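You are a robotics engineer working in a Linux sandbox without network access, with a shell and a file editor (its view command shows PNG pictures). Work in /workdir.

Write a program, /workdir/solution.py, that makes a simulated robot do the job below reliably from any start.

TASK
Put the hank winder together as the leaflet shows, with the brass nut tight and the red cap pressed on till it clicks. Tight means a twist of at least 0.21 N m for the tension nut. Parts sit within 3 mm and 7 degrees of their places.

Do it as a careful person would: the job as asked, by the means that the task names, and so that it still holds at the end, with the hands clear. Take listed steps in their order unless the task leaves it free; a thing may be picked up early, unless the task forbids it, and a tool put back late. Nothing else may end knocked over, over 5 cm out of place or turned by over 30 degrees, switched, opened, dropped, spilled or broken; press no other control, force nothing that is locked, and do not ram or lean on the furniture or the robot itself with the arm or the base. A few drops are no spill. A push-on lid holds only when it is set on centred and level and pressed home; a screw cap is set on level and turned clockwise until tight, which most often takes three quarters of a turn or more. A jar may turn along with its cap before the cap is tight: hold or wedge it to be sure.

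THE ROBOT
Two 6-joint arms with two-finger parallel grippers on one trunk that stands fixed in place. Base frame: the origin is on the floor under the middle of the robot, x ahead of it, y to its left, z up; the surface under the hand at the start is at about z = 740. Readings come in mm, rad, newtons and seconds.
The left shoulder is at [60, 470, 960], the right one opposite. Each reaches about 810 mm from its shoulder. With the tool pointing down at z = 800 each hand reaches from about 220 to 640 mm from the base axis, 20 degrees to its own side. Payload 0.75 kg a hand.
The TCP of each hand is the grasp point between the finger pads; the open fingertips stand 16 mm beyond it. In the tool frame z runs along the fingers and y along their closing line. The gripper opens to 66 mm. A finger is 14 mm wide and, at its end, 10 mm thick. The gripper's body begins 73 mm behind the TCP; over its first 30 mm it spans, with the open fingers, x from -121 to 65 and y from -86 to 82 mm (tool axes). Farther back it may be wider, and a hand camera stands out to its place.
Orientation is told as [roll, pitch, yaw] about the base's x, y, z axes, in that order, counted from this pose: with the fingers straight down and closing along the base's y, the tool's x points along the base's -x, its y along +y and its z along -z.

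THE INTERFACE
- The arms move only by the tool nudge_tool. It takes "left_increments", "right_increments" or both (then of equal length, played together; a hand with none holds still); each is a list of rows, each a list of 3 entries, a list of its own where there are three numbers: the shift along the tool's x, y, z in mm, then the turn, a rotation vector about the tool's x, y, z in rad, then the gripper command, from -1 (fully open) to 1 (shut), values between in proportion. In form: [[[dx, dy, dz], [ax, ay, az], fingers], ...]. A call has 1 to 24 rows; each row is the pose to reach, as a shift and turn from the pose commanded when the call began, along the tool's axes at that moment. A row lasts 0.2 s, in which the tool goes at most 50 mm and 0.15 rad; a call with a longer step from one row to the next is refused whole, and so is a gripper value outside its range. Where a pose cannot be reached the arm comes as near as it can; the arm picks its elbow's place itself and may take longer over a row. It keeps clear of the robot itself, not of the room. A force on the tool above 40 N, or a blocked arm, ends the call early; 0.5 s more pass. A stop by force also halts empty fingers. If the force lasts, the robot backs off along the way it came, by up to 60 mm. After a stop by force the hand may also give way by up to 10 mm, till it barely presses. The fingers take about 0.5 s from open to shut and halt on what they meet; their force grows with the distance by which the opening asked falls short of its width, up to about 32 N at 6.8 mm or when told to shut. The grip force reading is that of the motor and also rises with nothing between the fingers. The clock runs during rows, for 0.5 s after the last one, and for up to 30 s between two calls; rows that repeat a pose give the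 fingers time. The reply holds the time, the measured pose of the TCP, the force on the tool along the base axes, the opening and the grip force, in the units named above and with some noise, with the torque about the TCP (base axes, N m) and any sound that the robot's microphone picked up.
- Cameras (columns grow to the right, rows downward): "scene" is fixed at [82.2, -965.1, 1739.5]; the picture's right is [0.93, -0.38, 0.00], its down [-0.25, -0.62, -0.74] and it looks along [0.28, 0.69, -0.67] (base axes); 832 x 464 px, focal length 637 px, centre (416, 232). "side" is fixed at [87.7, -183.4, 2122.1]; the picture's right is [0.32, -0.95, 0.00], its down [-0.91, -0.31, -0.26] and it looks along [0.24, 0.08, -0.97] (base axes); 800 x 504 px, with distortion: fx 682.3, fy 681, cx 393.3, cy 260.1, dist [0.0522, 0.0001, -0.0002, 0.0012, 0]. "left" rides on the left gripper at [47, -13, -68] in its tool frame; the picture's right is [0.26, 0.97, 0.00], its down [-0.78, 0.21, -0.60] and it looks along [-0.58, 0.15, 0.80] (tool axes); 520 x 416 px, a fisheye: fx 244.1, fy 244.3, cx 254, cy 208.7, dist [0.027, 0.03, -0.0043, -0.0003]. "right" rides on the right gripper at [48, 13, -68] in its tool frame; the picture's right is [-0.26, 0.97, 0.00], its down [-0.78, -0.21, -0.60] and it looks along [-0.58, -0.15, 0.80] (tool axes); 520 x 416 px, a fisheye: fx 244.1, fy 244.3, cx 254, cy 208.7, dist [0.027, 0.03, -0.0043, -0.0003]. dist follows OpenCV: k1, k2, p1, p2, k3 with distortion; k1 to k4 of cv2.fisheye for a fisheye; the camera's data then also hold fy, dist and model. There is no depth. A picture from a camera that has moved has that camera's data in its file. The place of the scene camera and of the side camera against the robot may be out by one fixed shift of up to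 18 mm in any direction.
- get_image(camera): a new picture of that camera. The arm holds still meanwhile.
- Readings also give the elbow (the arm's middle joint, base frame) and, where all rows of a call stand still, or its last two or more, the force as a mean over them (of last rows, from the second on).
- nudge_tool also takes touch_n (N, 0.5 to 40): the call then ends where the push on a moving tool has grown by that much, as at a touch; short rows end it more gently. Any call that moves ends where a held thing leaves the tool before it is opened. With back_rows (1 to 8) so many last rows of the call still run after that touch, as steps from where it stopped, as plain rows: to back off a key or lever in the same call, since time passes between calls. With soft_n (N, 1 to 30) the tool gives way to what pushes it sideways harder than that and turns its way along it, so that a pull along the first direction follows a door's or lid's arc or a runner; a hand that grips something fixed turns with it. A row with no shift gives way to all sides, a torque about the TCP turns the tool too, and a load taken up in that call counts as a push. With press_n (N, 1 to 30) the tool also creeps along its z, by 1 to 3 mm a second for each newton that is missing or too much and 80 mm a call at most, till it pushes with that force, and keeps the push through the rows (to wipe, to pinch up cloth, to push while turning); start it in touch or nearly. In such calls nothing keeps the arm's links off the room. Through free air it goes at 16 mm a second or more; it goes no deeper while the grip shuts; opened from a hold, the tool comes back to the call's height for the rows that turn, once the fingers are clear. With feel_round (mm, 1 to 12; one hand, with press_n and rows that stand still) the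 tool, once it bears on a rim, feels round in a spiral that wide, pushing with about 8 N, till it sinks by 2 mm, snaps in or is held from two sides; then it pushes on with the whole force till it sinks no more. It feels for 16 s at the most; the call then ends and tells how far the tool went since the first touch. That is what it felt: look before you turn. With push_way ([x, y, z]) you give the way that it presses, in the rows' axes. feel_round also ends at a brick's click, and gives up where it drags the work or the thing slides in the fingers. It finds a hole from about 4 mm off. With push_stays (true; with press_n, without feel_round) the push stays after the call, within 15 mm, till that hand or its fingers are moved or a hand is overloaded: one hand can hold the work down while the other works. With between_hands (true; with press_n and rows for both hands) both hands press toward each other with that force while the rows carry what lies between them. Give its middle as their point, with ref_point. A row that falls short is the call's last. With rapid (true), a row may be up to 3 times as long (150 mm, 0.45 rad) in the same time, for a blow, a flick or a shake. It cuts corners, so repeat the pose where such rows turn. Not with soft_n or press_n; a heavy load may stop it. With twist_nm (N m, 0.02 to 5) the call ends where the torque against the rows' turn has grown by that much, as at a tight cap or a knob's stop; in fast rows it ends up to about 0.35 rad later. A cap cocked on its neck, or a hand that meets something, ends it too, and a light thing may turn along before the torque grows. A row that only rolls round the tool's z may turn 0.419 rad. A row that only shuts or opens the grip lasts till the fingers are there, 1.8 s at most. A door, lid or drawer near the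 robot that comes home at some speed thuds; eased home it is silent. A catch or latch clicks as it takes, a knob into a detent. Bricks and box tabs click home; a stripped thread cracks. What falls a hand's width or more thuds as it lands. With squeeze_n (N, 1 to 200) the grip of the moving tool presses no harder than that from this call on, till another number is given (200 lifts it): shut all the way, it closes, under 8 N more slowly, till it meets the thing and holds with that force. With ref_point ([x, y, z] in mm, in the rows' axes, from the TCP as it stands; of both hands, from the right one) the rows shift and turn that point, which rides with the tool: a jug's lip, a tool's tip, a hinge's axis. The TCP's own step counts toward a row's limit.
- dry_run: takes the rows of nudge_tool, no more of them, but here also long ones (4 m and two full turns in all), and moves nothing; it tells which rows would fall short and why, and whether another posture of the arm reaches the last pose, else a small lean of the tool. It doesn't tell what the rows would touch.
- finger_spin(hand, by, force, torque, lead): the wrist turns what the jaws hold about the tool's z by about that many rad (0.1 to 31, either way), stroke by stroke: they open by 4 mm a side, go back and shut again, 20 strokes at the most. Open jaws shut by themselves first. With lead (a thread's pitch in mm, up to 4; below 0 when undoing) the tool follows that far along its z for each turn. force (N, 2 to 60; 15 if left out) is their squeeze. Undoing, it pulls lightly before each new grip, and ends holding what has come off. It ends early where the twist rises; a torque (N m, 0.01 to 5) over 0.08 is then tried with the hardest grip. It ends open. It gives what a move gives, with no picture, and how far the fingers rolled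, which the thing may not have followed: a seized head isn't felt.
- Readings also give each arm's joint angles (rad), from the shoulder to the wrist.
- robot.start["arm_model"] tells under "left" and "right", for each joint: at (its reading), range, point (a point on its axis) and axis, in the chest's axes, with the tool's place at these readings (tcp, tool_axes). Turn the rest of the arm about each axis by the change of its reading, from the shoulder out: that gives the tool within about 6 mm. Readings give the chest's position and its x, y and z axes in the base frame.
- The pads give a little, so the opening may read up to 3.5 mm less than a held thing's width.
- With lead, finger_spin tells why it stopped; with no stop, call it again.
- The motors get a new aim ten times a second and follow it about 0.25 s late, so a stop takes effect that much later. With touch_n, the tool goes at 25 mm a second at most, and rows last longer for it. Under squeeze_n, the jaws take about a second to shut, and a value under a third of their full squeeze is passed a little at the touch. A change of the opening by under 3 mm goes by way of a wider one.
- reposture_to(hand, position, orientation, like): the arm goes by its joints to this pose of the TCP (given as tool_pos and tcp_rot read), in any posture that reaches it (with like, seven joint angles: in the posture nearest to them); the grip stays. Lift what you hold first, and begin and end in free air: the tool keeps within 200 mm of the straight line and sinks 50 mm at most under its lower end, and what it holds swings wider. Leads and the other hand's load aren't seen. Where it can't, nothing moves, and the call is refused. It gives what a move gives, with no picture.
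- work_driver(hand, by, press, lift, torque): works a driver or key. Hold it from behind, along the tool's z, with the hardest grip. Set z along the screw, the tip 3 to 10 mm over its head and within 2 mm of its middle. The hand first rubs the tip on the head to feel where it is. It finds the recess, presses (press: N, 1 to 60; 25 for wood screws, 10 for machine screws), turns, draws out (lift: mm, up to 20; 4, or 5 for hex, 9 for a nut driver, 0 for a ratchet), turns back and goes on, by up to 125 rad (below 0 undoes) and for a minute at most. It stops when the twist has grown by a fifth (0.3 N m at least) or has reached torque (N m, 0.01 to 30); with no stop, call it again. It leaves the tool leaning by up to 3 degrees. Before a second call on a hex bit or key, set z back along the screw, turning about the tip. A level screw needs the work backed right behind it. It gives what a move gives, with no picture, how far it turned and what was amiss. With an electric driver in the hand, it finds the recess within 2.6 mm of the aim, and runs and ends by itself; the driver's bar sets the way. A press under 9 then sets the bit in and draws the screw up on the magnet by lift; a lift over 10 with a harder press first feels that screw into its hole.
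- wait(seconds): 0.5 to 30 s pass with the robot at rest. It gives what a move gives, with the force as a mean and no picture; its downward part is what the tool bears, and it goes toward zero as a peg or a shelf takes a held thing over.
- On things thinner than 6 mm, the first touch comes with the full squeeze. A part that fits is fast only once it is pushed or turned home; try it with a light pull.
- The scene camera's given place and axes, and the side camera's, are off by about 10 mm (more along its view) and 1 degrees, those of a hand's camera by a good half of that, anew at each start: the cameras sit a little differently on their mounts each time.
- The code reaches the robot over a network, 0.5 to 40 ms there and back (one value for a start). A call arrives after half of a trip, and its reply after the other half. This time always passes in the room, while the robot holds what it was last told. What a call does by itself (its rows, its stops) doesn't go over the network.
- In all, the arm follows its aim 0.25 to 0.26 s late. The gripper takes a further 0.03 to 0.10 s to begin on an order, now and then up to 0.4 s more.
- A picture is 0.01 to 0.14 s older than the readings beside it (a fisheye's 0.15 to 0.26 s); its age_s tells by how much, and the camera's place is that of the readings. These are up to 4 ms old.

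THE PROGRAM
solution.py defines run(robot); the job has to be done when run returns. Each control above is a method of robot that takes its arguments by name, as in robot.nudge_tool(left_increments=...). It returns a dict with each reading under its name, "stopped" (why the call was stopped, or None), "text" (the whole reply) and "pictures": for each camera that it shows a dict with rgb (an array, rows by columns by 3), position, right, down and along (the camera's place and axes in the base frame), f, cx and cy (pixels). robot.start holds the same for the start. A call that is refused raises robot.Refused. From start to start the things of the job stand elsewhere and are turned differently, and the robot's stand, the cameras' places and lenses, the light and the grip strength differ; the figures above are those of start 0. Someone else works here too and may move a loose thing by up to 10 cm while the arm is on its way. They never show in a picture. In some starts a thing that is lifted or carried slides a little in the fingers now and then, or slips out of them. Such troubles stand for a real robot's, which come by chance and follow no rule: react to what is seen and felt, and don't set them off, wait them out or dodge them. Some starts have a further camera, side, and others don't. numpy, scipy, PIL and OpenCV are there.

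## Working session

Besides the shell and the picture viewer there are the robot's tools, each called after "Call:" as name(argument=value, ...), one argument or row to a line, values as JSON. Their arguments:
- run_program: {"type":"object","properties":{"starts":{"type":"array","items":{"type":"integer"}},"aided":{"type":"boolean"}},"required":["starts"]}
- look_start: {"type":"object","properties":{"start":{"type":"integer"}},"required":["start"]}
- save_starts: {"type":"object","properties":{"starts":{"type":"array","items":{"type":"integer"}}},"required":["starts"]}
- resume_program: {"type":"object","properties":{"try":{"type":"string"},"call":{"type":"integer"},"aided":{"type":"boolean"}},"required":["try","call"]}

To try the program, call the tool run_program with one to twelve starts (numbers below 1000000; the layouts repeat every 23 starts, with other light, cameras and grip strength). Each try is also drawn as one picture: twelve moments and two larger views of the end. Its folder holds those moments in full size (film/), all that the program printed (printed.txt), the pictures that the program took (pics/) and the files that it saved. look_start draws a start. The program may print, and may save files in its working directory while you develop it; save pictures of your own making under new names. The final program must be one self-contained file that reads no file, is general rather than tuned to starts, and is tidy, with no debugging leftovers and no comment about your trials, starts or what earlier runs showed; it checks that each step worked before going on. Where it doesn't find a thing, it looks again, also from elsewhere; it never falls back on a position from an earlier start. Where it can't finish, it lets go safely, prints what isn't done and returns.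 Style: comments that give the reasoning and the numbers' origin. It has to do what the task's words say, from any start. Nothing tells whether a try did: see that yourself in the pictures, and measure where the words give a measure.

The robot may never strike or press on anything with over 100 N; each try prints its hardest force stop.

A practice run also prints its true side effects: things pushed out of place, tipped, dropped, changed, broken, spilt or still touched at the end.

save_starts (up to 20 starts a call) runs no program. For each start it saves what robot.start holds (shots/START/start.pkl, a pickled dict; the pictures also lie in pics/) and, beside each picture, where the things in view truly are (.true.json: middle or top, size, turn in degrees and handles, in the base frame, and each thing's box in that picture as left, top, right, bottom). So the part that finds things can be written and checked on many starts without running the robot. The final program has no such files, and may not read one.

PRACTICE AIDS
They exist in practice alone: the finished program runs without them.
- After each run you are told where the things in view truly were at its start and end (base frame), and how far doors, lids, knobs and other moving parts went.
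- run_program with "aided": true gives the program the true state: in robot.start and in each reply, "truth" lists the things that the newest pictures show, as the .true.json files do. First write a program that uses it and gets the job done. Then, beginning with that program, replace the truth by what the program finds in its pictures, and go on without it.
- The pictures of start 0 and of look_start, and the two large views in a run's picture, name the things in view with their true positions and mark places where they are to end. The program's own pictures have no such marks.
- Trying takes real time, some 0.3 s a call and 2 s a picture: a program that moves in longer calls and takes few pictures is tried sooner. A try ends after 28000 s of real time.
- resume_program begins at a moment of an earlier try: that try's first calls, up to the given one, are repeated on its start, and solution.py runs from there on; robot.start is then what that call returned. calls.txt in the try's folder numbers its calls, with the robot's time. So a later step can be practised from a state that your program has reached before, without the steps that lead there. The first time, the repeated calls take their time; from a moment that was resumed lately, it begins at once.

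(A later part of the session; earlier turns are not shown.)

```bash
cd /workdir && ls && wc -l src/* && cat build.py && ls runs | tail -15
```

```text
__pycache__
bak
build.py
calv.py
colstat.py
crop.py
dbg.py
dev.py
e.sh
ed.py
exp1.py
exp2.py
exp3.py
exp4.py
exp5.py
exp6.py
exp_common.py
fr.py
ident1.py
ident2.py
ident3.py
ih.py
kin.py
lay.py
lib.py
mc.py
mem.log
mem.sh
mont.py
off.py
pics
reg.py
reg2.py
reg3.py
resume.py
runs
s.sh
shots
solution.py
src
st.py
st2.py
start0
t.py
t10.py
t11.py
t12.py
t13.py
t14.py
t15.py
t16.py
t17.py
t18.py
t19.py
t2.py
t20.py
t21.py
t22.py
t23.py
t24.py
t25.py
t26.py
t27.py
t28.py
t3.py
t30.py
t31.py
t32.py
t33.py
t34.py
t35.py
t36.py
t37.py
t38.py
t4.py
t40.py
t41.py
t42.py
t43.py
t44.py
t45.py
t46.py
t47.py
t48.py
t49.py
t5.py
t50.py
t51.py
t52.py
t6.py
t7.py
t8.py
t9.py
tab.py
tr.sh
v
vis.py
   180 src/a_geometry.py
   322 src/b_camera.py
   318 src/c_parts.py
   227 src/d_hand.py
   288 src/e_room.py
   237 src/f_plan.py
   191 src/g_worker.py
   534 src/h_task.py
  2297 total
import sys,glob
# build.py [extra.py]: concatenates src/*.py (+ an experiment that overrides run) into solution.py; lib.py is the plain one
parts=[open(f).read().strip('\n') for f in sorted(glob.glob('/workdir/src/*.py'))]
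core='\n\n\n'.join(parts)+'\n'
open('/workdir/lib.py','w').write(core)
open('/workdir/solution.py','w').write(core+''.join('\n\n'+open(f).read() for f in sys.argv[1:]))
023_start56
023_start58
023_start60
024_start47
024_start52
024_start53
024_start57
024_start59
024_start61
024_start62
024_start63
024_start64
024_start65
024_start66
024_start69
```

```bash
cd /workdir && cat src/f_plan.py
```

```text
# ------------------------------------------------------------------------------------------------ planning a move

# Where to take hold: x and z on the part, its width there, azimuth of the closing line, cost. The lower the hold,
# the more of the pads is on the part. The winding arm is taken by an end only to bring it nearer.
HOLDS = {
    WASHER: [(0, 6.5, 42, 0, 0), (0, 8.5, 42, 0, 0.4), (0, 10.5, 42, 0, 1.2)],
    SPOOL: [(0, 20, 56, 0, 0), (0, 28, 56, 0, 0.2), (0, 35, 56, 0, 0.8)],
    CONE: [(0, 5.8, 36, 0, 0), (0, 7.5, 36, 0, 0.6), (0, 9.2, 36, 0, 2)],
    NUT: [(0, 11, 32, 0, 0), (0, 13, 32, 0, 0.2), (0, 16, 32, 0, 1)],
    GUIDE: [(0, z, width, azimuth, cost) for z, cost in ((30, 0), (38, 0.2), (46, 0.8))
            for width, azimuth in ((12, 0), (18, 90))],
    BUSH: [(0, 13, 26, 0, 0), (0, 18, 26, 0, 0.2), (0, 23, 26, 0, 0.8)],
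    ARM: [(0, 7, 28, 0, 0), (0, 11, 28, 0, 0.4)] + [(x, z, 28, 0, abs(x) / 50 + cost) for x in (-65, -35, 35, 65)
                                                    for z, cost in ((9, 0), (12, 1.5))],
    CAP: [(0, 7.5, 22, 0, 0), (0, 10, 22, 0, 0.3), (0, 13, 22, 0, 1)],
    PEG: [(0, 23, 16, 0, 0), (0, 30, 16, 0, 0.6), (0, 40, 16, 0, 1), (0, 50, 16, 0, 1.3)],
}


def way_out(T):
    """The direction nearest to upward that keeps the fingers in their planes."""
    closing = T[..., :3, 1]
    return unit(Z - closing * closing[..., 2:])


class Grasp:
    """A way to hold a part. lean: between the tool's axis and the part's, about the closing line."""

    def __init__(self, shape, hold, lean):
        x, z, self.width, azimuth, cost = hold
        self.tool = at((x, 0, z)) @ about(Z, azimuth * DEG) @ about(Y, lean) @ POINTING_DOWN @ at(-BITE)
        self.lean, self.fits = lean, x == 0 and abs(lean) < 56 * DEG
        self.opening = min(OPEN, (2 * shape.radius if shape.round else self.width) + 14)  # 7 mm clear on either side
        self.cost = cost + 1.8 * min(abs(lean), np.pi - abs(lean)) ** 2


class Space:
    """Tells how good tool poses are, among all things but the part to be moved."""

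    def __init__(self, room, part):
        others = room.heights(without=part)
        self.tight, self.wide = others.widened(2), others.widened(8)
        self.body = room.heights().widened(4)
        # As a last resort a fingertip may come down on the table or the board; the soft arm gives way.
        self.last_resort = Heights(self.tight.z - 4 * (self.tight.z <= BOARD_TOP))

    def costs(self, hand, tools, opening, rise=60, picking=False, near=False):
        """Infinite where the gripper would touch, or where the pose or the one rise above it is out of reach.

        near: a pose that takes little moving is preferred.
        """
        costs = np.full(len(tools), np.inf)
        index = np.nonzero(axis_of(tools)[:, 2] < -np.cos(63 * DEG))[0]
        for up in (0, rise):
            index = index[room_to_limits(hand.joints_for(at(up * Z) @ tools[index])) > 0]
        fingers, ground = gripper_fingers(opening), self.last_resort if picking else self.tight
        for back in (0, 25) if picking else (0,):
            index = index[ground.gap(at(back * way_out(tools[index])) @ tools[index], fingers) > 1]
        index = index[(self.body if picking else self.wide).gap(tools[index], BODY) > 2]
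        q, raised = (hand.joints_for(at(up * Z) @ tools[index]) for up in (0, rise))
        under_tips = self.tight.gap(tools[index], fingers[fingers[:, 2] > 0])
        costs[index] = (0.8 * (self.wide.gap(tools[index], fingers[::3]) < 0) + (under_tips < 1) * (4.5 - under_tips)
                        + 0.5 * (self.wide.gap(tools[index], BODY[::5]) < 15)
                        + 1.5 * abs(tools[index, 2, 1]) + 0.4 * (1 + axis_of(tools[index])[:, 2])
                        + 7 * np.maximum(STRETCHED - np.minimum(q, raised)[:, 2], 0)
                        + 2 * np.maximum(0.55 - q[:, 4], 0)  # a nearly straight wrist is singular too
                        + 0.15 * q[:, 3] ** 2 + 0.03 * q[:, 5] ** 2 + 0.8 * near * np.minimum(norm(q - hand.q), 0.8))
        return costs


class Seat:
    """Where a part is to be let go, as poses that will all do, and how far above that it meets its spindle or hole."""

    def __init__(self, poses, depth=0.0):
        self.poses, self.pose, self.depth, self.final = poses, poses[0], depth, depth > 0


class Move:
    """A part picked with a hand at a tool pose and taken to a seat."""

    def __init__(self, cost=np.inf, hand=None, grasp=None, tool=None, seat=None):
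        self.cost, self.hand, self.grasp, self.tool, self.seat = cost, hand, grasp, tool, seat


class Planner:
    """Chooses how to get a part to its seat: at once, or by way of a free spot."""

    RELAY = 2.0  # the cost of setting a part down on the way

    def __init__(self, room, hands, part, seat):
        self.room, self.hands, self.part, self.shape, self.seat = room, hands, part, part.shape, seat
        self.space = Space(room, part)
        self.grasps = [[Grasp(self.shape, hold, lean * DEG) for lean in range(-180, 180, 5)] for hold in HOLDS[self.shape]]
        self.upright = [[grasp for grasp in row[24:49:2] if grasp.fits] for row in self.grasps[:2]]
        self.known = {}

    def fitting_cost(self, hand, grasp):
        """Of putting the part in its seat with this grasp."""
        if grasp.fits and (hand, grasp) not in self.known:
            costs = self.space.costs(hand, self.seat.poses @ grasp.tool, grasp.opening, self.seat.depth + 25)
            reach = norm((place_of(self.seat.pose) - SHOULDER[hand.side])[:2])
            # A stretched arm is the less exact, and a leaning camera sees little of the base and of the part's tilt:
            # beyond about 25 degrees a relay is the better way.
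            self.known[hand, grasp] = costs.min() + max(reach - 620, 0) / 40 + min(10 * grasp.lean ** 2, 5)
        return self.known.get((hand, grasp), np.inf)

    def picks(self, T, grasps, near=None, aside=0):
        """For each hand and grasp, the best way to pick the part up from pose T.

        aside: along the closing line, so that one finger comes down that much closer to the part.
        """
        shape = self.shape
        if shape.round:  # so that one of the spins has the closing line level
            T = frame(Z + 1e-3 * X, axis_of(T), place_of(T))
        poses = np.concatenate([side @ spins(shape) for side in ([T, flipped(shape, T)] if shape.reversible else [T])])
        variants = [(poses, 0)]
        if shape is ARM:  # it rolls into line with the pads as they close, which lets the tool lean across it
            variants += [(poses @ at(shape.middle) @ about(X, skew * DEG) @ at(-shape.middle), 0.07 * abs(skew))
                         for skew in (5, -5, 10, -10, 14, -14)]
        elif abs(T[2, 2]) < 0.7:  # a thin part on its side leaves little room under its axis
            variants.append((at(2.5 * Z) @ poses, 0.6))
        extra = np.repeat([cost for _, cost in variants], len(poses))
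        poses = np.concatenate([poses for poses, _ in variants])
        moves = []
        for hand in self.hands:
            for row in grasps:
                tools = poses @ np.array([grasp.tool for grasp in row])[:, None] @ at(aside * Y)
                costs = self.space.costs(hand, tools.reshape(-1, 4, 4), row[0].opening, picking=True, near=hand is near)
                costs = costs.reshape(len(row), -1) + extra + 0.7 * (near not in (None, hand))
                for failed in self.part.failed:  # what has not worked gives way to something else
                    costs += (norm(place_of(tools - failed)) < 12) & (norm(norm((tools - failed)[..., :3, :3])) < 0.45)
                moves += [Move(cost.min() + grasp.cost, hand, grasp, tool[cost.argmin()])
                          for grasp, cost, tool in zip(row, costs, tools) if cost.min() < np.inf]
        return sorted(moves, key=lambda move: move.cost)

    def direct(self, picks):
        best = Move()
        for move in picks:
            if move.cost < best.cost and move.cost + self.fitting_cost(move.hand, move.grasp) < best.cost:
                best = Move(move.cost + self.fitting_cost(move.hand, move.grasp), move.hand, move.grasp, move.tool, self.seat)
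        return best

    def free_spots(self, away_from):
        """Flat, roomy spots on or beside the board, as well within both arms' reach as may be."""
        board, base = place_of(self.room.board), place_of(self.room.base)
        reach = min(self.shape.radius, 30) + 8
        spots = grid(board[0] + np.arange(-165, 100, 8), np.arange(base[1], board[1] + 130, 8), [0])
        heights = self.space.tight
        spots[:, 2] = heights.under(spots)
        flat = heights.widened(reach).under(spots) - heights.widened(0.6 * reach, cv2.erode).under(spots) < 1
        spots = spots[flat & (spots[:, 2] < BOARD_TOP + 1) & (spots[:, 0] > self.room.near_edge + 55)]
        for place in away_from:
            spots = spots[norm(spots[:, :2] - place[:2]) > 120]
        right, left = (norm((spots - SHOULDER[side])[:, :2]) for side in ("right", "left"))
        costs = np.maximum(right - 560, 0) / 40 + np.maximum(left - 560, 0) / 80
        for margin in (12, 25, 45):
            costs += np.minimum((heights.widened(reach + margin).under(spots) - spots[:, 2]) / 30, 0.5)
        chosen = []
        for spot in spots[np.argsort(costs)]:
            if len(chosen) < (8 if self.shape is ARM else 4) and all(norm(spot - other) > 40 for other in chosen):
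                chosen.append(spot)
        return chosen

    def set_down(self, spot, tilt, grasp):
        """The part's poses, all round, resting on spot with its axis tilted about the closing line."""
        T = about(grasp.tool[:3, 1], tilt) @ at(-self.shape.middle)
        return at(spot - Z * apply(T, self.shape.solid)[:, 2].min()) @ about(Z, np.arange(0, 360, 15) * DEG) @ T

    def onward_cost(self, T):
        """Of the move that follows once the part rests at T, if there is room for it.

        A further relay counts about 6, and 9 if the part could not even be stood upright from there.
        """
        key = tuple(np.r_[place_of(T), axis_of(T), T[:2, 0] ** 2, T[0, 0] * T[1, 0]][:6 if self.shape.round else 9].round(2))
            self.known[key] = np.inf
            if self.space.wide.gap(T[None], self.shape.solid[::7]) > -1:
                picks = self.picks(T, self.upright[:1 if self.shape is ARM else 2])
                further = np.inf if self.shape is ARM else min([9] + [5.5 + 0.3 * move.cost for move in picks])
                self.known[key] = min(self.direct(picks).cost, further)

    def relay(self, picks, best, away_from):
        """Set the part down upright, or so nearly that it falls upright; failing that, on its side."""
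        # A peg stands on its thin pin only if set down straight; the squat parts right themselves from 25 degrees.
        slack = () if self.shape in (PEG, GUIDE, ARM) else (8, -8, 16, -16, 24, -24)
        tilts = [(tilt, 0.06 * abs(tilt)) for tilt in (0, *slack)]
        if self.shape is not ARM:
            tilts += [(tilt, 3 + 0.03 * (abs(tilt) - 90)) for tilt in (90, -90, 105, -105)]
        for spot in self.free_spots(away_from):
            for move in picks:
                for tilt, penalty in tilts:
                    cost = move.cost + self.RELAY + penalty
                    tool = move.grasp.tool
                    if cost < best.cost and axis_of(about(tool[:3, 1], tilt * DEG) @ tool)[2] < -0.49:
                        poses = self.set_down(spot, tilt * DEG, move.grasp)
                        rests = self.set_down(spot, round(tilt / 90) * 90 * DEG, move.grasp)
                        costs = cost + self.space.costs(move.hand, poses @ tool, move.grasp.opening)
                        costs += [self.onward_cost(T) if so_far < best.cost else np.inf for T, so_far in zip(rests, costs)]
                        if costs.min() < best.cost:
                            seat = Seat(poses[costs < costs.min() + 0.6])
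                            best = Move(costs.min(), move.hand, move.grasp, move.tool, seat)
        return best

    def pull(self):
        """The best way to drag the winding arm, about along its length, to where it can be picked up; or None."""
        best, solid = Move(), apply(self.part.pose, ARM.solid)
        core = apply(self.part.pose, ARM.middle + 0.7 * (ARM.solid[::7] - ARM.middle) / (0.7, 1, 1))  # it may brush by
        azimuth, lean, roll = grid(np.arange(0, 360, 15), (0, 15, 25, 35, 45), (0, 180)).T * DEG
        # The lower edge of the 14 mm wide fingertips is set on the leading end, and the other end trails.
        tips = at(np.outer(7 * np.sin(lean), Z)) @ about(Z, azimuth) @ about(Y, lean) @ about(Z, roll) @ POINTING_DOWN
        for sign, turn in grid((1, -1), (0, 3, -3, 6, -6, 12, -12)):
            head, tail = apply(self.part.pose, ARM.middle + np.outer((60 * sign, -80 * sign), X))
            tools = at(np.r_[head[:2], solid[norm((solid - head)[:, :2]) < 10, 2].max()]) @ tips @ at(-TIPS)
            costs = np.array([self.space.costs(hand, tools, 0) for hand in self.hands])
            for length in range(0, 201, 20):
                shift = at(tail) @ about(Z, turn * DEG) @ at(length * unit((head - tail) * (1, 1, 0)) - tail)
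                if self.space.tight.gap(shift[None], core)[0] < 0 or not self.room.on_table(apply(shift, core)).all():
                    break
                costs = np.maximum(costs, [self.space.costs(hand, shift @ tools, 0) for hand in self.hands])
                if length > 0 and costs.min() < best.cost:
                    T, (hand, k) = shift @ self.part.pose, np.unravel_index(costs.argmin(), costs.shape)
                    cost = costs.min() + min([np.inf] + [move.cost for move in self.picks(T, self.grasps)])
                    if cost < best.cost:
                        best = Move(cost, self.hands[hand], None, tools[k], Seat(T[None]))
        return best if best.hand else None

    def plan(self, near=None, away_from=()):
        """The first move of the best way to the seat, or else to a spot away_from some places; None if there is none."""
        for aside in (0, 4, -4):
            picks = self.picks(self.part.pose, self.grasps, near, aside)
            best = Move() if away_from else self.direct(picks)
            if picks and best.cost > self.RELAY + picks[0].cost:
                best = self.relay(picks, best, away_from)
            if best.hand:
                return best
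        return None
```

```bash
cd /workdir && cat src/a_geometry.py src/b_camera.py
```

```text
"""Assemble the hank winder.

The hand cameras first calibrate both arms on the edges of the parts board and of the winder's base. Then each
part is found, picked up, measured in the fingers, threaded on and checked, in the leaflet's order. A part that is
out of the right arm's reach, or lies on its side, is first set down upright on a free spot.

Lengths are in mm, angles in rad, poses are 4 x 4 matrices. Sizes of things and colours are measured in calibrated
hand camera pictures; the robot's figures are from its description.
"""
import re
from functools import lru_cache

import cv2
import numpy as np
from scipy.spatial.transform import Rotation

cv2.setNumThreads(1)

X, Y, Z = np.eye(3)
DEG = np.pi / 180
CROSS = np.array([np.pad(np.cross(np.eye(3), axis), (0, 1)).ravel() for axis in (X, Y, Z)])  # v @ CROSS: v x (.)
TABLE = 740.0


class Trouble(Exception):
    """A step did not work; the caller looks again and tries anew."""


# ------------------------------------------------------------------------------------------------ poses

def norm(v):
    return np.sqrt(dot(v, v))


def unit(v):
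    return v / (norm(v)[..., None] + 1e-12)


def dot(a, b):
    return np.einsum("...i,...i", a, b)


def angle(a, b):
    return np.arccos(np.clip(dot(unit(a), unit(b)), -1, 1))


def pose(turn=(0, 0, 0), shift=(0, 0, 0)):
    """Pose(s) from rotation vector(s) and position(s)."""
    turn = np.asarray(turn, float)
    K = (turn @ CROSS).reshape(turn.shape[:-1] + (4, 4))
    amount = np.sqrt(dot(turn, turn) + 1e-18)[..., None, None]
    return at(shift) @ (np.eye(4) + np.sin(amount) / amount * K + (1 - np.cos(amount)) / amount ** 2 * K @ K)


def about(axis, amount):
    return pose(np.multiply.outer(amount, axis))


def at(position):
    T = np.zeros(np.shape(position)[:-1] + (4, 4)) + np.eye(4)
    T[..., :3, 3] = position
    return T


def frame(x, z, origin):
    """Pose(s) with the given z axis and the x axis as near to x as that allows."""
    z = unit(np.asarray(z, float))
    x = unit(x - z * dot(x, z)[..., None])
    x, z, origin = np.broadcast_arrays(x, z, origin)
    T = at(origin)
    T[..., :3, :3] = np.stack([x, np.cross(z, x), z], -1)
    return T


def inv(T):
    return np.linalg.inv(T)


def turn_of(T):
    return Rotation.from_matrix(T[..., :3, :3].reshape(-1, 3, 3)).as_rotvec().reshape(T.shape[:-2] + (3,))


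def place_of(T):
    return T[..., :3, 3]


def axis_of(T):
    return T[..., :3, 2]


def rotate(T, vectors):
    return vectors @ np.swapaxes(T[..., :3, :3], -1, -2)


def apply(T, points):
    """Points (n, 3) carried by one pose or by many; one point (3,) by one pose."""
    return rotate(T, points) + (place_of(T) if T.ndim == 2 else place_of(T)[..., None, :])


def grid(*ranges):
    """All combinations of the given values, one to a row."""
    return np.stack(np.meshgrid(*ranges, indexing="ij"), -1).reshape(-1, len(ranges)).astype(float)


def block(low, high, gap):
    """Points all over a box."""
    points = grid(*(np.linspace(a, b, int(np.ceil((b - a) / gap)) + 1) for a, b in zip(low, high)))
    return points[((points == low) | (points == high)).any(1)]


# ------------------------------------------------------------------------------------------------ kinematics
# Link lengths and ranges as robot.start["arm_model"] lists them: waist, shoulder, elbow and a spherical wrist.

SHOULDER = {"left": np.array([60.0, 470.0, 960.0]), "right": np.array([60.0, -470.0, 960.0])}
JOINT_AXES = (Z, Y, Y, Z, Y, Z)
UPPER_ARM, FOREARM, WRIST_TO_TCP = np.array([59.55, 0, 300.0]), 300.0, 199.8
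LINKS = (0 * Z, UPPER_ARM, FOREARM * Z, 0 * Z, 0 * Z, WRIST_TO_TCP * Z)
# The ranges less a margin; the elbow and the wrist's pitch also keep away from their stretched (singular) poses.
JOINT_MIN = np.array([-2.9, -1.7, 0.60, -2.9, 0.20, -2.9])
JOINT_MAX = np.array([2.9, 1.19, 2.90, 2.9, 2.10, 2.9])
STRETCHED = 0.82  # below this elbow angle the joints' friction alone reads as up to 40 N along the arm
STRAIGHTEST = 0.54  # the elbow is never told to go beyond this, whatever pose is asked for
POINTING_DOWN = about(Y, np.pi)


def chain(side, q):
    """The frames of the six joints and, last, of the tool."""
    frames = [at(SHOULDER[side])]
    for j, (axis, link) in enumerate(zip(JOINT_AXES, LINKS)):
        frames.append(frames[-1] @ about(axis, q[..., j]) @ at(link))
    return frames


def forward(side, q):
    return chain(side, q)[-1]


def inverse(side, T, least_elbow=0.0):
    """Joint angles for tool pose(s), elbow up. The tool falls short of a pose that takes a straighter elbow."""
    wrist = place_of(T) - WRIST_TO_TCP * axis_of(T) - SHOULDER[side]
    upper, lean = norm(UPPER_ARM), np.arctan2(UPPER_ARM[0], UPPER_ARM[2])
    bend = np.arccos(np.clip((dot(wrist, wrist) - upper ** 2 - FOREARM ** 2) / (2 * upper * FOREARM), -1, 1))
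    bend = np.maximum(bend, least_elbow - lean)
    waist = np.arctan2(wrist[..., 1], wrist[..., 0])
    shoulder = (np.arctan2(norm(wrist[..., :2]), wrist[..., 2]) - lean
                - np.arctan2(FOREARM * np.sin(bend), upper + FOREARM * np.cos(bend)))
    M = about(Y, -shoulder - bend - lean) @ about(Z, -waist) @ T
    return np.stack([waist, shoulder, bend + lean, np.arctan2(M[..., 1, 2], M[..., 0, 2]),
                     np.arccos(np.clip(M[..., 2, 2], -1, 1)), np.arctan2(M[..., 2, 1], -M[..., 2, 0])], -1)


def room_to_limits(q):
    """How far the joint nearest to its limit is from it; below 0 the pose is not to be used."""
    return np.minimum(q - JOINT_MIN, JOINT_MAX - q).min(-1)


def read_pose(reading, side):
    turn = Rotation.from_euler("xyz", reading[side + "_tcp_rot"]).as_rotvec()
    return pose(turn, reading[side + "_tool_pos"]) @ POINTING_DOWN


# ------------------------------------------------------------------------------------------------ the gripper
# In tool axes. In the other hand's pictures a finger is a thin wedge that widens toward the rail, but its end takes up
# the 14 x 10 mm of the robot's description.

OPEN = 66.0
TIPS = 16 * Z
BITE = 11.5 * Z  # on the pads, just behind their tips; this point is put on a part's axis
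#                        z, x from, x to, y from, y to (y counts outward from half the opening)
FINGER_LOOK = np.array([[-73, -24, 24, 8, 30], [-55, -29, 29, 6.5, 27], [-45, -26, 28, 6, 26], [-25, -17, 21, 4, 20],
                        [15.5, -1.5, 9, 0, 2]])
FINGER_BULK = np.vstack([FINGER_LOOK[:-1], [-2, -8, 14, 0, 10], [16, -7, 7, 0, 10]])


def finger(sections, side, width, step):
    """Rings of eight points round one finger, step apart from the rail to the tip."""
    z = np.linspace(sections[0, 0], sections[-1, 0], int(np.ptp(sections[:, 0]) / step) + 1)
    x0, x1, y0, y1 = (np.interp(z, sections[:, 0], column)[:, None] for column in sections[:, 1:].T)
    u, v = np.array([[0, 0.5, 1, 1, 1, 0.5, 0, 0], [0, 0, 0, 0.5, 1, 1, 1, 0.5]])
    return np.stack([x0 + u * (x1 - x0), side * (width / 2 + y0 + v * (y1 - y0)), z[:, None] + 0 * u], -1)
# ------------------------------------------------------------------------------------------------ pictures
# A colour is (ln R/G, ln G/B, ln brightness), all against the table's, so neither the light nor a camera's cast
# or exposure changes it.

TABLE_COLOUR, WOOD, GREEN = np.array([[0, 0, 0], [0.22, 0.30, 0.0], [-0.20, 0.13, -0.42]])


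def colour_of(rgb):
    logs = np.log(np.maximum(rgb, 0.02))
    return np.stack([logs[..., 0] - logs[..., 1], logs[..., 1] - logs[..., 2],
                     np.log(np.maximum(rgb.mean(-1), 0.02))], -1)


def rgb_of(colour):
    rgb = np.exp([colour[0], 0, -colour[1]])
    return rgb / rgb.mean()


def sample(image, uv):
    """The image at pixel positions of any shape, interpolated."""
    count = uv.size // 2
    rows = np.resize(uv.astype(np.float32), (count // 1024 + 1, 1024, 2))  # cv2.remap takes no very long rows
    values = cv2.remap(image, rows, None, cv2.INTER_LINEAR, borderMode=cv2.BORDER_REPLICATE)
    return values.reshape((-1,) + image.shape[2:])[:count].reshape(uv.shape[:-1] + image.shape[2:])


class View:
    """One hand camera picture, with the joint angles and the opening it was taken at."""

    LENS_RIM = 268  # px from the centre; the fisheye's picture is black beyond

    def __init__(self, hand, picture):
        self.hand, self.q, self.width, self.raw = hand, hand.q, hand.width, picture["rgb"]
        self.focal = np.array([picture["f"], picture["fy"]])
        self.centre = np.array([picture["cx"], picture["cy"]])
        self.dist = np.r_[picture["dist"][::-1], 1]
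        camera = frame(np.asarray(picture["right"]), picture["along"], picture["position"])
        self.read_mount = inv(forward(hand.side, self.q)) @ camera
        self.white = np.full(3, 110.0)
        self.shaded = hand.load is not None  # between the fingers a part gets little light
        self.edges = {}
        self.locate()

    def locate(self, state=None):
        """Set the camera's pose on the tool and in the room from the calibration."""
        error = (self.hand.calibration.state if state is None else state)[self.hand.slots]
        self.mount = pose(error[12:], place_of(self.read_mount) + error[9:12]) @ at(-place_of(self.read_mount))
        self.mount = self.mount @ self.read_mount
        self.links = at(error[6:9]) @ np.array(np.broadcast_arrays(*chain(self.hand.side, self.q + error[:6])))
        self.tool = self.links[-1]
        self.camera = self.tool @ self.mount
        self.eye = place_of(self.camera)
        self.mask = None

    def project(self, points):
        local = (points - self.eye) @ self.camera[:3, :3]
        radius = np.hypot(local[..., 0], local[..., 1]) + 1e-9
        theta = np.arctan2(radius, local[..., 2])
        return local[..., :2] * (theta * np.polyval(self.dist, theta ** 2) / radius)[..., None] * self.focal + self.centre

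    def rays(self, uv):
        xy = (uv - self.centre) / self.focal
        radius = theta = norm(xy) + 1e-9
        for _ in range(5):
            theta = radius / np.polyval(self.dist, theta ** 2)
        local = np.concatenate([xy * (np.sin(theta) / radius)[..., None], np.cos(theta)[..., None]], -1)
        return rotate(self.camera, local)

    def inside(self, uv):
        size = np.array(self.raw.shape[1::-1])
        return np.all((uv > 3) & (uv < size - 4), -1) & (norm(uv - self.centre) < self.LENS_RIM)

    def clear(self, uv, fingers=True):
        """Which pixels are in the picture and not on the gripper. fingers: for each pixel, which of the two count."""
        if self.mask is None:
            masks = np.zeros((2, *self.raw.shape[:2]), np.uint8)
            for side, mask in zip((1, -1), masks):
                rings = self.project(apply(self.tool, finger(FINGER_LOOK, side, self.width, 8)))
                for pair in zip(rings, rings[1:]):
                    cv2.fillConvexPoly(mask, cv2.convexHull(np.vstack(pair).round().astype(np.int32)), 255)
            self.mask = cv2.dilate(np.dstack(masks), np.ones((7, 7), np.uint8))
        above_rail = uv[..., 1] < len(self.raw) - 44
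        return self.inside(uv) & above_rail & ~((sample(self.mask, uv) > 0) & fingers).any(-1)

    def shows(self, points):
        """Which points are in the picture, not behind the fingers and not down in a cup or a socket."""
        # A line of sight that stays between the jaws passes in front of the fingers.
        outward = np.maximum(dot(points - place_of(self.tool), self.tool[:3, 1])[..., None] * (1, -1),
                             self.mount[1, 3] * np.array([1, -1]))
        shown = self.clear(self.project(points), outward > self.width / 2 + 2)
        for plate in (BOARD, BASE):
            hollows = apply(plate.pose(self.hand.calibration.state), plate.hollows[:, :3])
            for (x, y, top), radius in zip(hollows, plate.hollows[:, 3]):
                shown &= (points[..., 2] > top) | (np.hypot(points[..., 0] - x, points[..., 1] - y) > radius)
        return shown

    def fixes(self, plate):
        """Whether it has locked on a side and on an end of the plate; the sides alone leave its place along them open."""
        ends = abs(self.edges[plate][0][:, 1]) > plate.half[1] - 1 if plate in self.edges else np.zeros(0, bool)
        return min(ends.sum(), (~ends).sum()) >= 4

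    def rgb(self, uv):
        return (sample(self.raw, uv) + np.float32(1)) / self.white.astype(np.float32)

    def colour(self, uv):
        return colour_of(self.rgb(uv))

    def normals(self, points, tangents):
        """Pixel positions of edge points and the edges' normals there, to the right of the tangents."""
        uv = self.project(points)
        along = unit(self.project(points + 0.5 * tangents) - uv)
        return uv, np.stack([-along[..., 1], along[..., 0]], -1)

    def gradients(self, points, uv, normals):
        """Pixels that each point moves along its normal for each mm that it moves along x, y and z."""
        return np.stack([dot(self.project(points + 0.1 * axis) - uv, normals) / 0.1 for axis in (X, Y, Z)], -1)

    def profiles(self, uv, normals, offsets, breadth=1):
        """RGB across edges, averaged over a few pixels along them against the grain."""
        across = uv[..., None, :] + normals[..., None, :] * offsets[:, None]
        along = np.stack([-normals[..., 1], normals[..., 0]], -1)[..., None, :]
        return sum(self.rgb(across + k * along) for k in range(-breadth, breadth + 1)) / (2 * breadth + 1)

    def balance(self):
        """Take the table as white. A camera's cast is constant, its exposure is not."""
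        uv = grid(np.arange(4, self.raw.shape[1], 4), np.arange(4, self.raw.shape[0], 4))
        rays = self.rays(uv)
        spot = self.eye + rays * ((TABLE - self.eye[2]) / np.minimum(rays[:, 2:], -1e-3))
        # Only the middle of the table, in front of both arms, is sure to be neither floor nor wall.
        uv = uv[self.clear(uv) & (abs(spot[:, 0] - 465) < 175) & (abs(spot[:, 1] + 130) < 350)]
        rgb = sum(sample(self.raw, uv + step) + 1.0 for step in grid((-1, 1), (-1, 1))) / 4
        rgb = rgb[rgb.mean(-1) > 30]
        casts = self.hand.casts
        guess = np.median(casts, 0) if casts else rgb_of((-0.08, 0))  # the table is a slightly cold grey
        grey = (abs(colour_of(rgb / guess)[:, :2]).max(-1) < (0.1 if casts else 0.17)) & (rgb.mean(-1) < 190)
        if grey.sum() > 500:
            casts.append(np.median(rgb[grey] / rgb[grey].mean(-1, keepdims=True), 0))
        cast = np.median(casts, 0) if casts else guess
        colours = colour_of(rgb / cast)
        levels = np.concatenate([colours[norm(colours[:, :2] - c[:2]) < 0.09, 2] - c[2]
                                 for c in (TABLE_COLOUR, WOOD, GREEN)])
        self.white = cast * (np.exp(np.median(levels)) if len(levels) > 50 else 110)


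# ------------------------------------------------------------------------------------------------ calibration
# The readings are a few mm and degrees off. Per arm, 15 numbers explain that to about 0.2 mm: six joint offsets,
# a shift of the arm's foot and the camera's pose on its mount. They are fitted together with the places (x, y, yaw)
# of the board and the base to the outlines of these two plates in all pictures.

class Plate:
    """A flat box whose outline is its bottom edge on the side near the camera and its top edge on the far side."""

    def __init__(self, slot, size, bottom, top, colour, hollows):
        """hollows: x, y, height of the rim and radius of whatever a part's foot may be hidden in."""
        self.slots, self.half, self.hollows = slice(slot, slot + 3), np.array(size) / 2, np.array(hollows, float)
        self.bottom, self.top, self.colour = bottom, top, colour

    def pose(self, state):
        x, y, yaw = state[self.slots]
        return pose(yaw * Z, (x, y, 0))

    def outline(self, eye):
        """Points and tangents in the plate's frame, and which of them are bottom edges."""
        rows = []
        for axis, sign in ((0, 1), (0, -1), (1, 1), (1, -1)):
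            out = sign * (X, Y)[axis]
            tangent, near = np.cross(Z, out), dot(eye, out) > self.half[axis]
            middle = out * self.half[axis] + Z * (self.bottom if near else self.top)
            reach = self.half[1 - axis] - 5
            rows += [np.r_[middle + s * tangent, tangent, near] for s in np.arange(-reach, reach + 1, 6)]
        rows = np.array(rows)
        return rows[:, :3], rows[:, 3:6], rows[:, 6] > 0

    def find_edges(self, view, state, reach):
        """Where this plate's colour gives way to the table's, within reach (px) of where it is expected."""
        T = self.pose(state)
        points, tangents, near = self.outline(apply(inv(T), view.eye))
        uv, normals = view.normals(apply(T, points), rotate(T, tangents))
        seen = view.clear(uv)
        if seen.sum() < 5:
            return None
        points, near, uv, normals = points[seen], near[seen], uv[seen], normals[seen]
        offsets = np.arange(-reach - 5, reach + 5.1, 0.5)
        rgb = view.profiles(uv, normals, offsets, 2).astype(np.float32)
        colours, level = colour_of(rgb), rgb.mean(-1)
        spread = 0.3 * np.sum(self.colour[:2] ** 2)
        plate = cv2.blur(np.exp(-norm(colours[..., :2] - self.colour[:2]) ** 2 / spread) * (level > 0.25), (5, 1))
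        table = cv2.blur(np.exp(-norm(colours[..., :2]) ** 2 / spread) * (level > 0.45) * (level < 1.5), (5, 1))
        match, offsets = plate[:, :-14] * table[:, 14:], offsets[7:-7]
        # The share of the plate's colour in each pixel; the contact shadow along a bottom edge is divided out.
        weights = rgb_of(self.colour) - 1
        share = rgb @ weights / (weights @ weights) / np.where(near[:, None], level, level[:, [level.shape[1] // 2]])
        slope = -cv2.GaussianBlur(np.gradient(share, 0.5, axis=1), (0, 0), 1.5, sigmaY=1e-3)[:, 7:-7]
        best = (match * np.clip(slope, 0, 0.3) * np.exp(-0.5 * (offsets / reach) ** 2)).argmax(1)
        best, fraction = peak(slope, best)
        rows = np.arange(len(uv))
        good = (match[rows, best] > 0.3) & (slope[rows, best] > 0.08)
        found = uv + normals * (offsets[best] + 0.5 * fraction)[:, None]
        return (points[good], found[good], normals[good]) if good.sum() >= 5 else None


def peak(values, index):
    """Climb each row of values from index to the next maximum; give its index and the sub-sample fraction."""
    def value(k):
        return np.take_along_axis(values, (index + k)[..., None], -1)[..., 0]

    for _ in range(2):
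        index = np.clip(index, 2, values.shape[-1] - 3)
        index = index + (value(1) > value(0)) - (value(-1) > value(0))
    curvature = np.minimum(value(-1) - 2 * value(0) + value(1), -1e-6)
    return index, np.clip(0.5 * (value(-1) - value(1)) / curvature, -1, 1)


# The board has the line guide's holder and two cups for pegs; the base has a socket, and later the arm's two holes.
BOARD = Plate(30, (280, 340), 743.0, 749.0, WOOD, [(90, -125, 766, 16), (90, -50, 763, 9), (90, 20, 763, 9)])
BASE = Plate(33, (99.3, 309.3), 745.0, 753.3, GREEN, [(0, 52, 775, 16), (0, 0, 797, 11), (0, -130, 797, 11)])


class Calibration:
    ARM_SPREAD = np.r_[np.array([0.6, 0.6, 0.6, 2.5, 1.5, 2.5]) * DEG, 4, 4, 2, [6] * 3, [0.5 * DEG] * 3]
    PLATE_SPREAD = np.array([60, 60, 0.15])
    # What the model leaves unexplained in any one picture; it caps the weight of that picture.
    VIEW_NOISE = np.diag(np.r_[[0.25] * 3, [0.05 * DEG] * 3] ** 2)

    def __init__(self):
        self.state = np.zeros(36)
        self.prior = self.state.copy(), np.diag(np.r_[self.ARM_SPREAD, self.ARM_SPREAD, self.PLATE_SPREAD,
                                                      self.PLATE_SPREAD] ** -2.0)
        self.information = self.prior[1]
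        self.views = []

    def find_plates(self, view):
        """First guess at both plates: the best fitting green and wooden rectangles in a top view of the table."""
        step, best = 4, {}
        xs, ys = np.arange(150, 850, step), np.arange(-800, 700, step)
        for plate in (BASE, BOARD):
            best[plate] = (0.45, None)
            for yaw in np.arange(-15, 16, 5) * DEG:
                spots = apply(about(Z, yaw), grid(xs, ys, [plate.top])).reshape(len(xs), len(ys), 3)
                uv = view.project(spots)
                colours = view.colour(uv)
                match = (norm(colours[..., :2] - plate.colour[:2]) < 0.13) & (colours[..., 2] > -0.9)
                match = (match & view.inside(uv)).astype(np.float32)
                inner, outer = (tuple(int(n) for n in (2 * plate.half[::-1] + rim) / step) for rim in (0, 40))
                within, around = (cv2.boxFilter(match, -1, size, normalize=False) for size in (inner, outer))
                score = (2 * within - around) / np.prod(inner)
                if plate is BOARD:  # this kit's board lies beside the base, to its left; another kit lies to its right
                    score[abs(spots[..., 1] - best[BASE][1][1] - 360) > 150] = 0
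                if score.max() > best[plate][0]:
                    best[plate] = (score.max(), np.r_[spots.reshape(-1, 3)[score.argmax(), :2], yaw])
            if best[plate][1] is None:
                return
        for plate, (_, place) in best.items():
            self.state[plate.slots] = self.prior[0][plate.slots] = place
            self.loosen(plate, 15)

    def terms(self, view, plate, state):
        """A picture's edge residuals, their slopes by the camera's pose, and that pose's slopes by the state."""
        points, found, normals = view.edges[plate]
        T = plate.pose(state)
        points = apply(T, points)
        uv = view.project(points)
        slopes = view.gradients(points, uv, normals)
        units = np.hypot(1, norm(slopes))  # px when far, mm when near: there the plates' rounded edges limit it
        by_camera = -np.hstack([slopes, np.cross(points - view.eye, slopes)]) / units[:, None]
        axes = np.array([link[:3, :3] @ axis for link, axis in zip(view.links, JOINT_AXES)])
        by_arm = np.zeros((6, 15))
        by_arm[:, :6] = np.hstack([np.cross(axes, view.eye - place_of(view.links[:6])), axes]).T
        by_arm[:3, 6:9] = np.eye(3)
        by_arm[:3, 9:12] = by_arm[3:, 12:] = view.tool[:3, :3]
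        by_state = np.zeros((6, len(state)))
        by_state[:, view.hand.slots] = by_arm
        by_state[:, plate.slots] = -np.array([[*X, 0, 0, 0], [*Y, 0, 0, 0], [*np.cross(Z, view.eye - place_of(T)), *Z]]).T
        return dot(uv - found, normals) / units, by_camera, by_state

    def adjust(self, views, state, prior, scale, rounds):
        """Gauss-Newton steps; residuals beyond scale count less and less."""
        for _ in range(rounds):
            information, slope = prior[1].copy(), prior[1] @ (state - prior[0])
            for view in views:
                view.locate(state)
                for plate in view.edges:
                    residuals, by_camera, by_state = self.terms(view, plate, state)
                    weighted = by_camera.T * 0.3 / (scale ** 2 * (1 + (residuals / scale) ** 2) ** (1 if scale > 4 else 2))
                    cap = by_state.T @ inv(np.eye(6) + weighted @ by_camera @ self.VIEW_NOISE)
                    information += cap @ weighted @ by_camera @ by_state
                    slope += cap @ weighted @ residuals
            state = state - np.linalg.solve(information, slope)
        for view in views:
            view.locate(state)
        return state, information

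    def add(self, view, reach, plates=(BOARD, BASE)):
        """Lock a picture onto the plates, searching ever more narrowly from reach (px), and refit.

        view.edges is left with the plates that it has locked on.
        """
        state = self.state
        for width, scale in ((45, 12), (30, 6), (16, 3), (8, 1.5), (4, 0.7), (3, 0.6)):
            if width <= reach:
                found = {plate: plate.find_edges(view, state, width) for plate in plates}
                view.edges = {plate: edges for plate, edges in found.items() if edges}
                state, information = self.adjust([view], state, (self.state, self.information), scale, 3)
        locked = [plate for plate in view.edges if np.sum(abs(self.terms(view, plate, state)[0]) < 0.6)
                  > max(12, 0.5 * len(view.edges[plate][0]))]
        if len(locked) == len(view.edges):
            self.state, self.information = state, information
        else:
            view.locate()
            self.add(view, reach, locked)

    def refine(self, view):
        """Fit anew to all pictures so far, which undoes early guesses. Only while the plates are still untouched."""
        if view.edges:
            self.views.append(view)
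            self.state, self.information = self.adjust(self.views, self.state, self.prior, 0.7, 2)

    def loosen(self, plate, shift):
        """The plates lie loose on the table: allow that one has slid by about shift since it was last seen."""
        spread = np.zeros(len(self.state))
        spread[plate.slots] = shift, shift, shift / 200
        self.information = inv(inv(self.information) + np.diag(spread ** 2))
```

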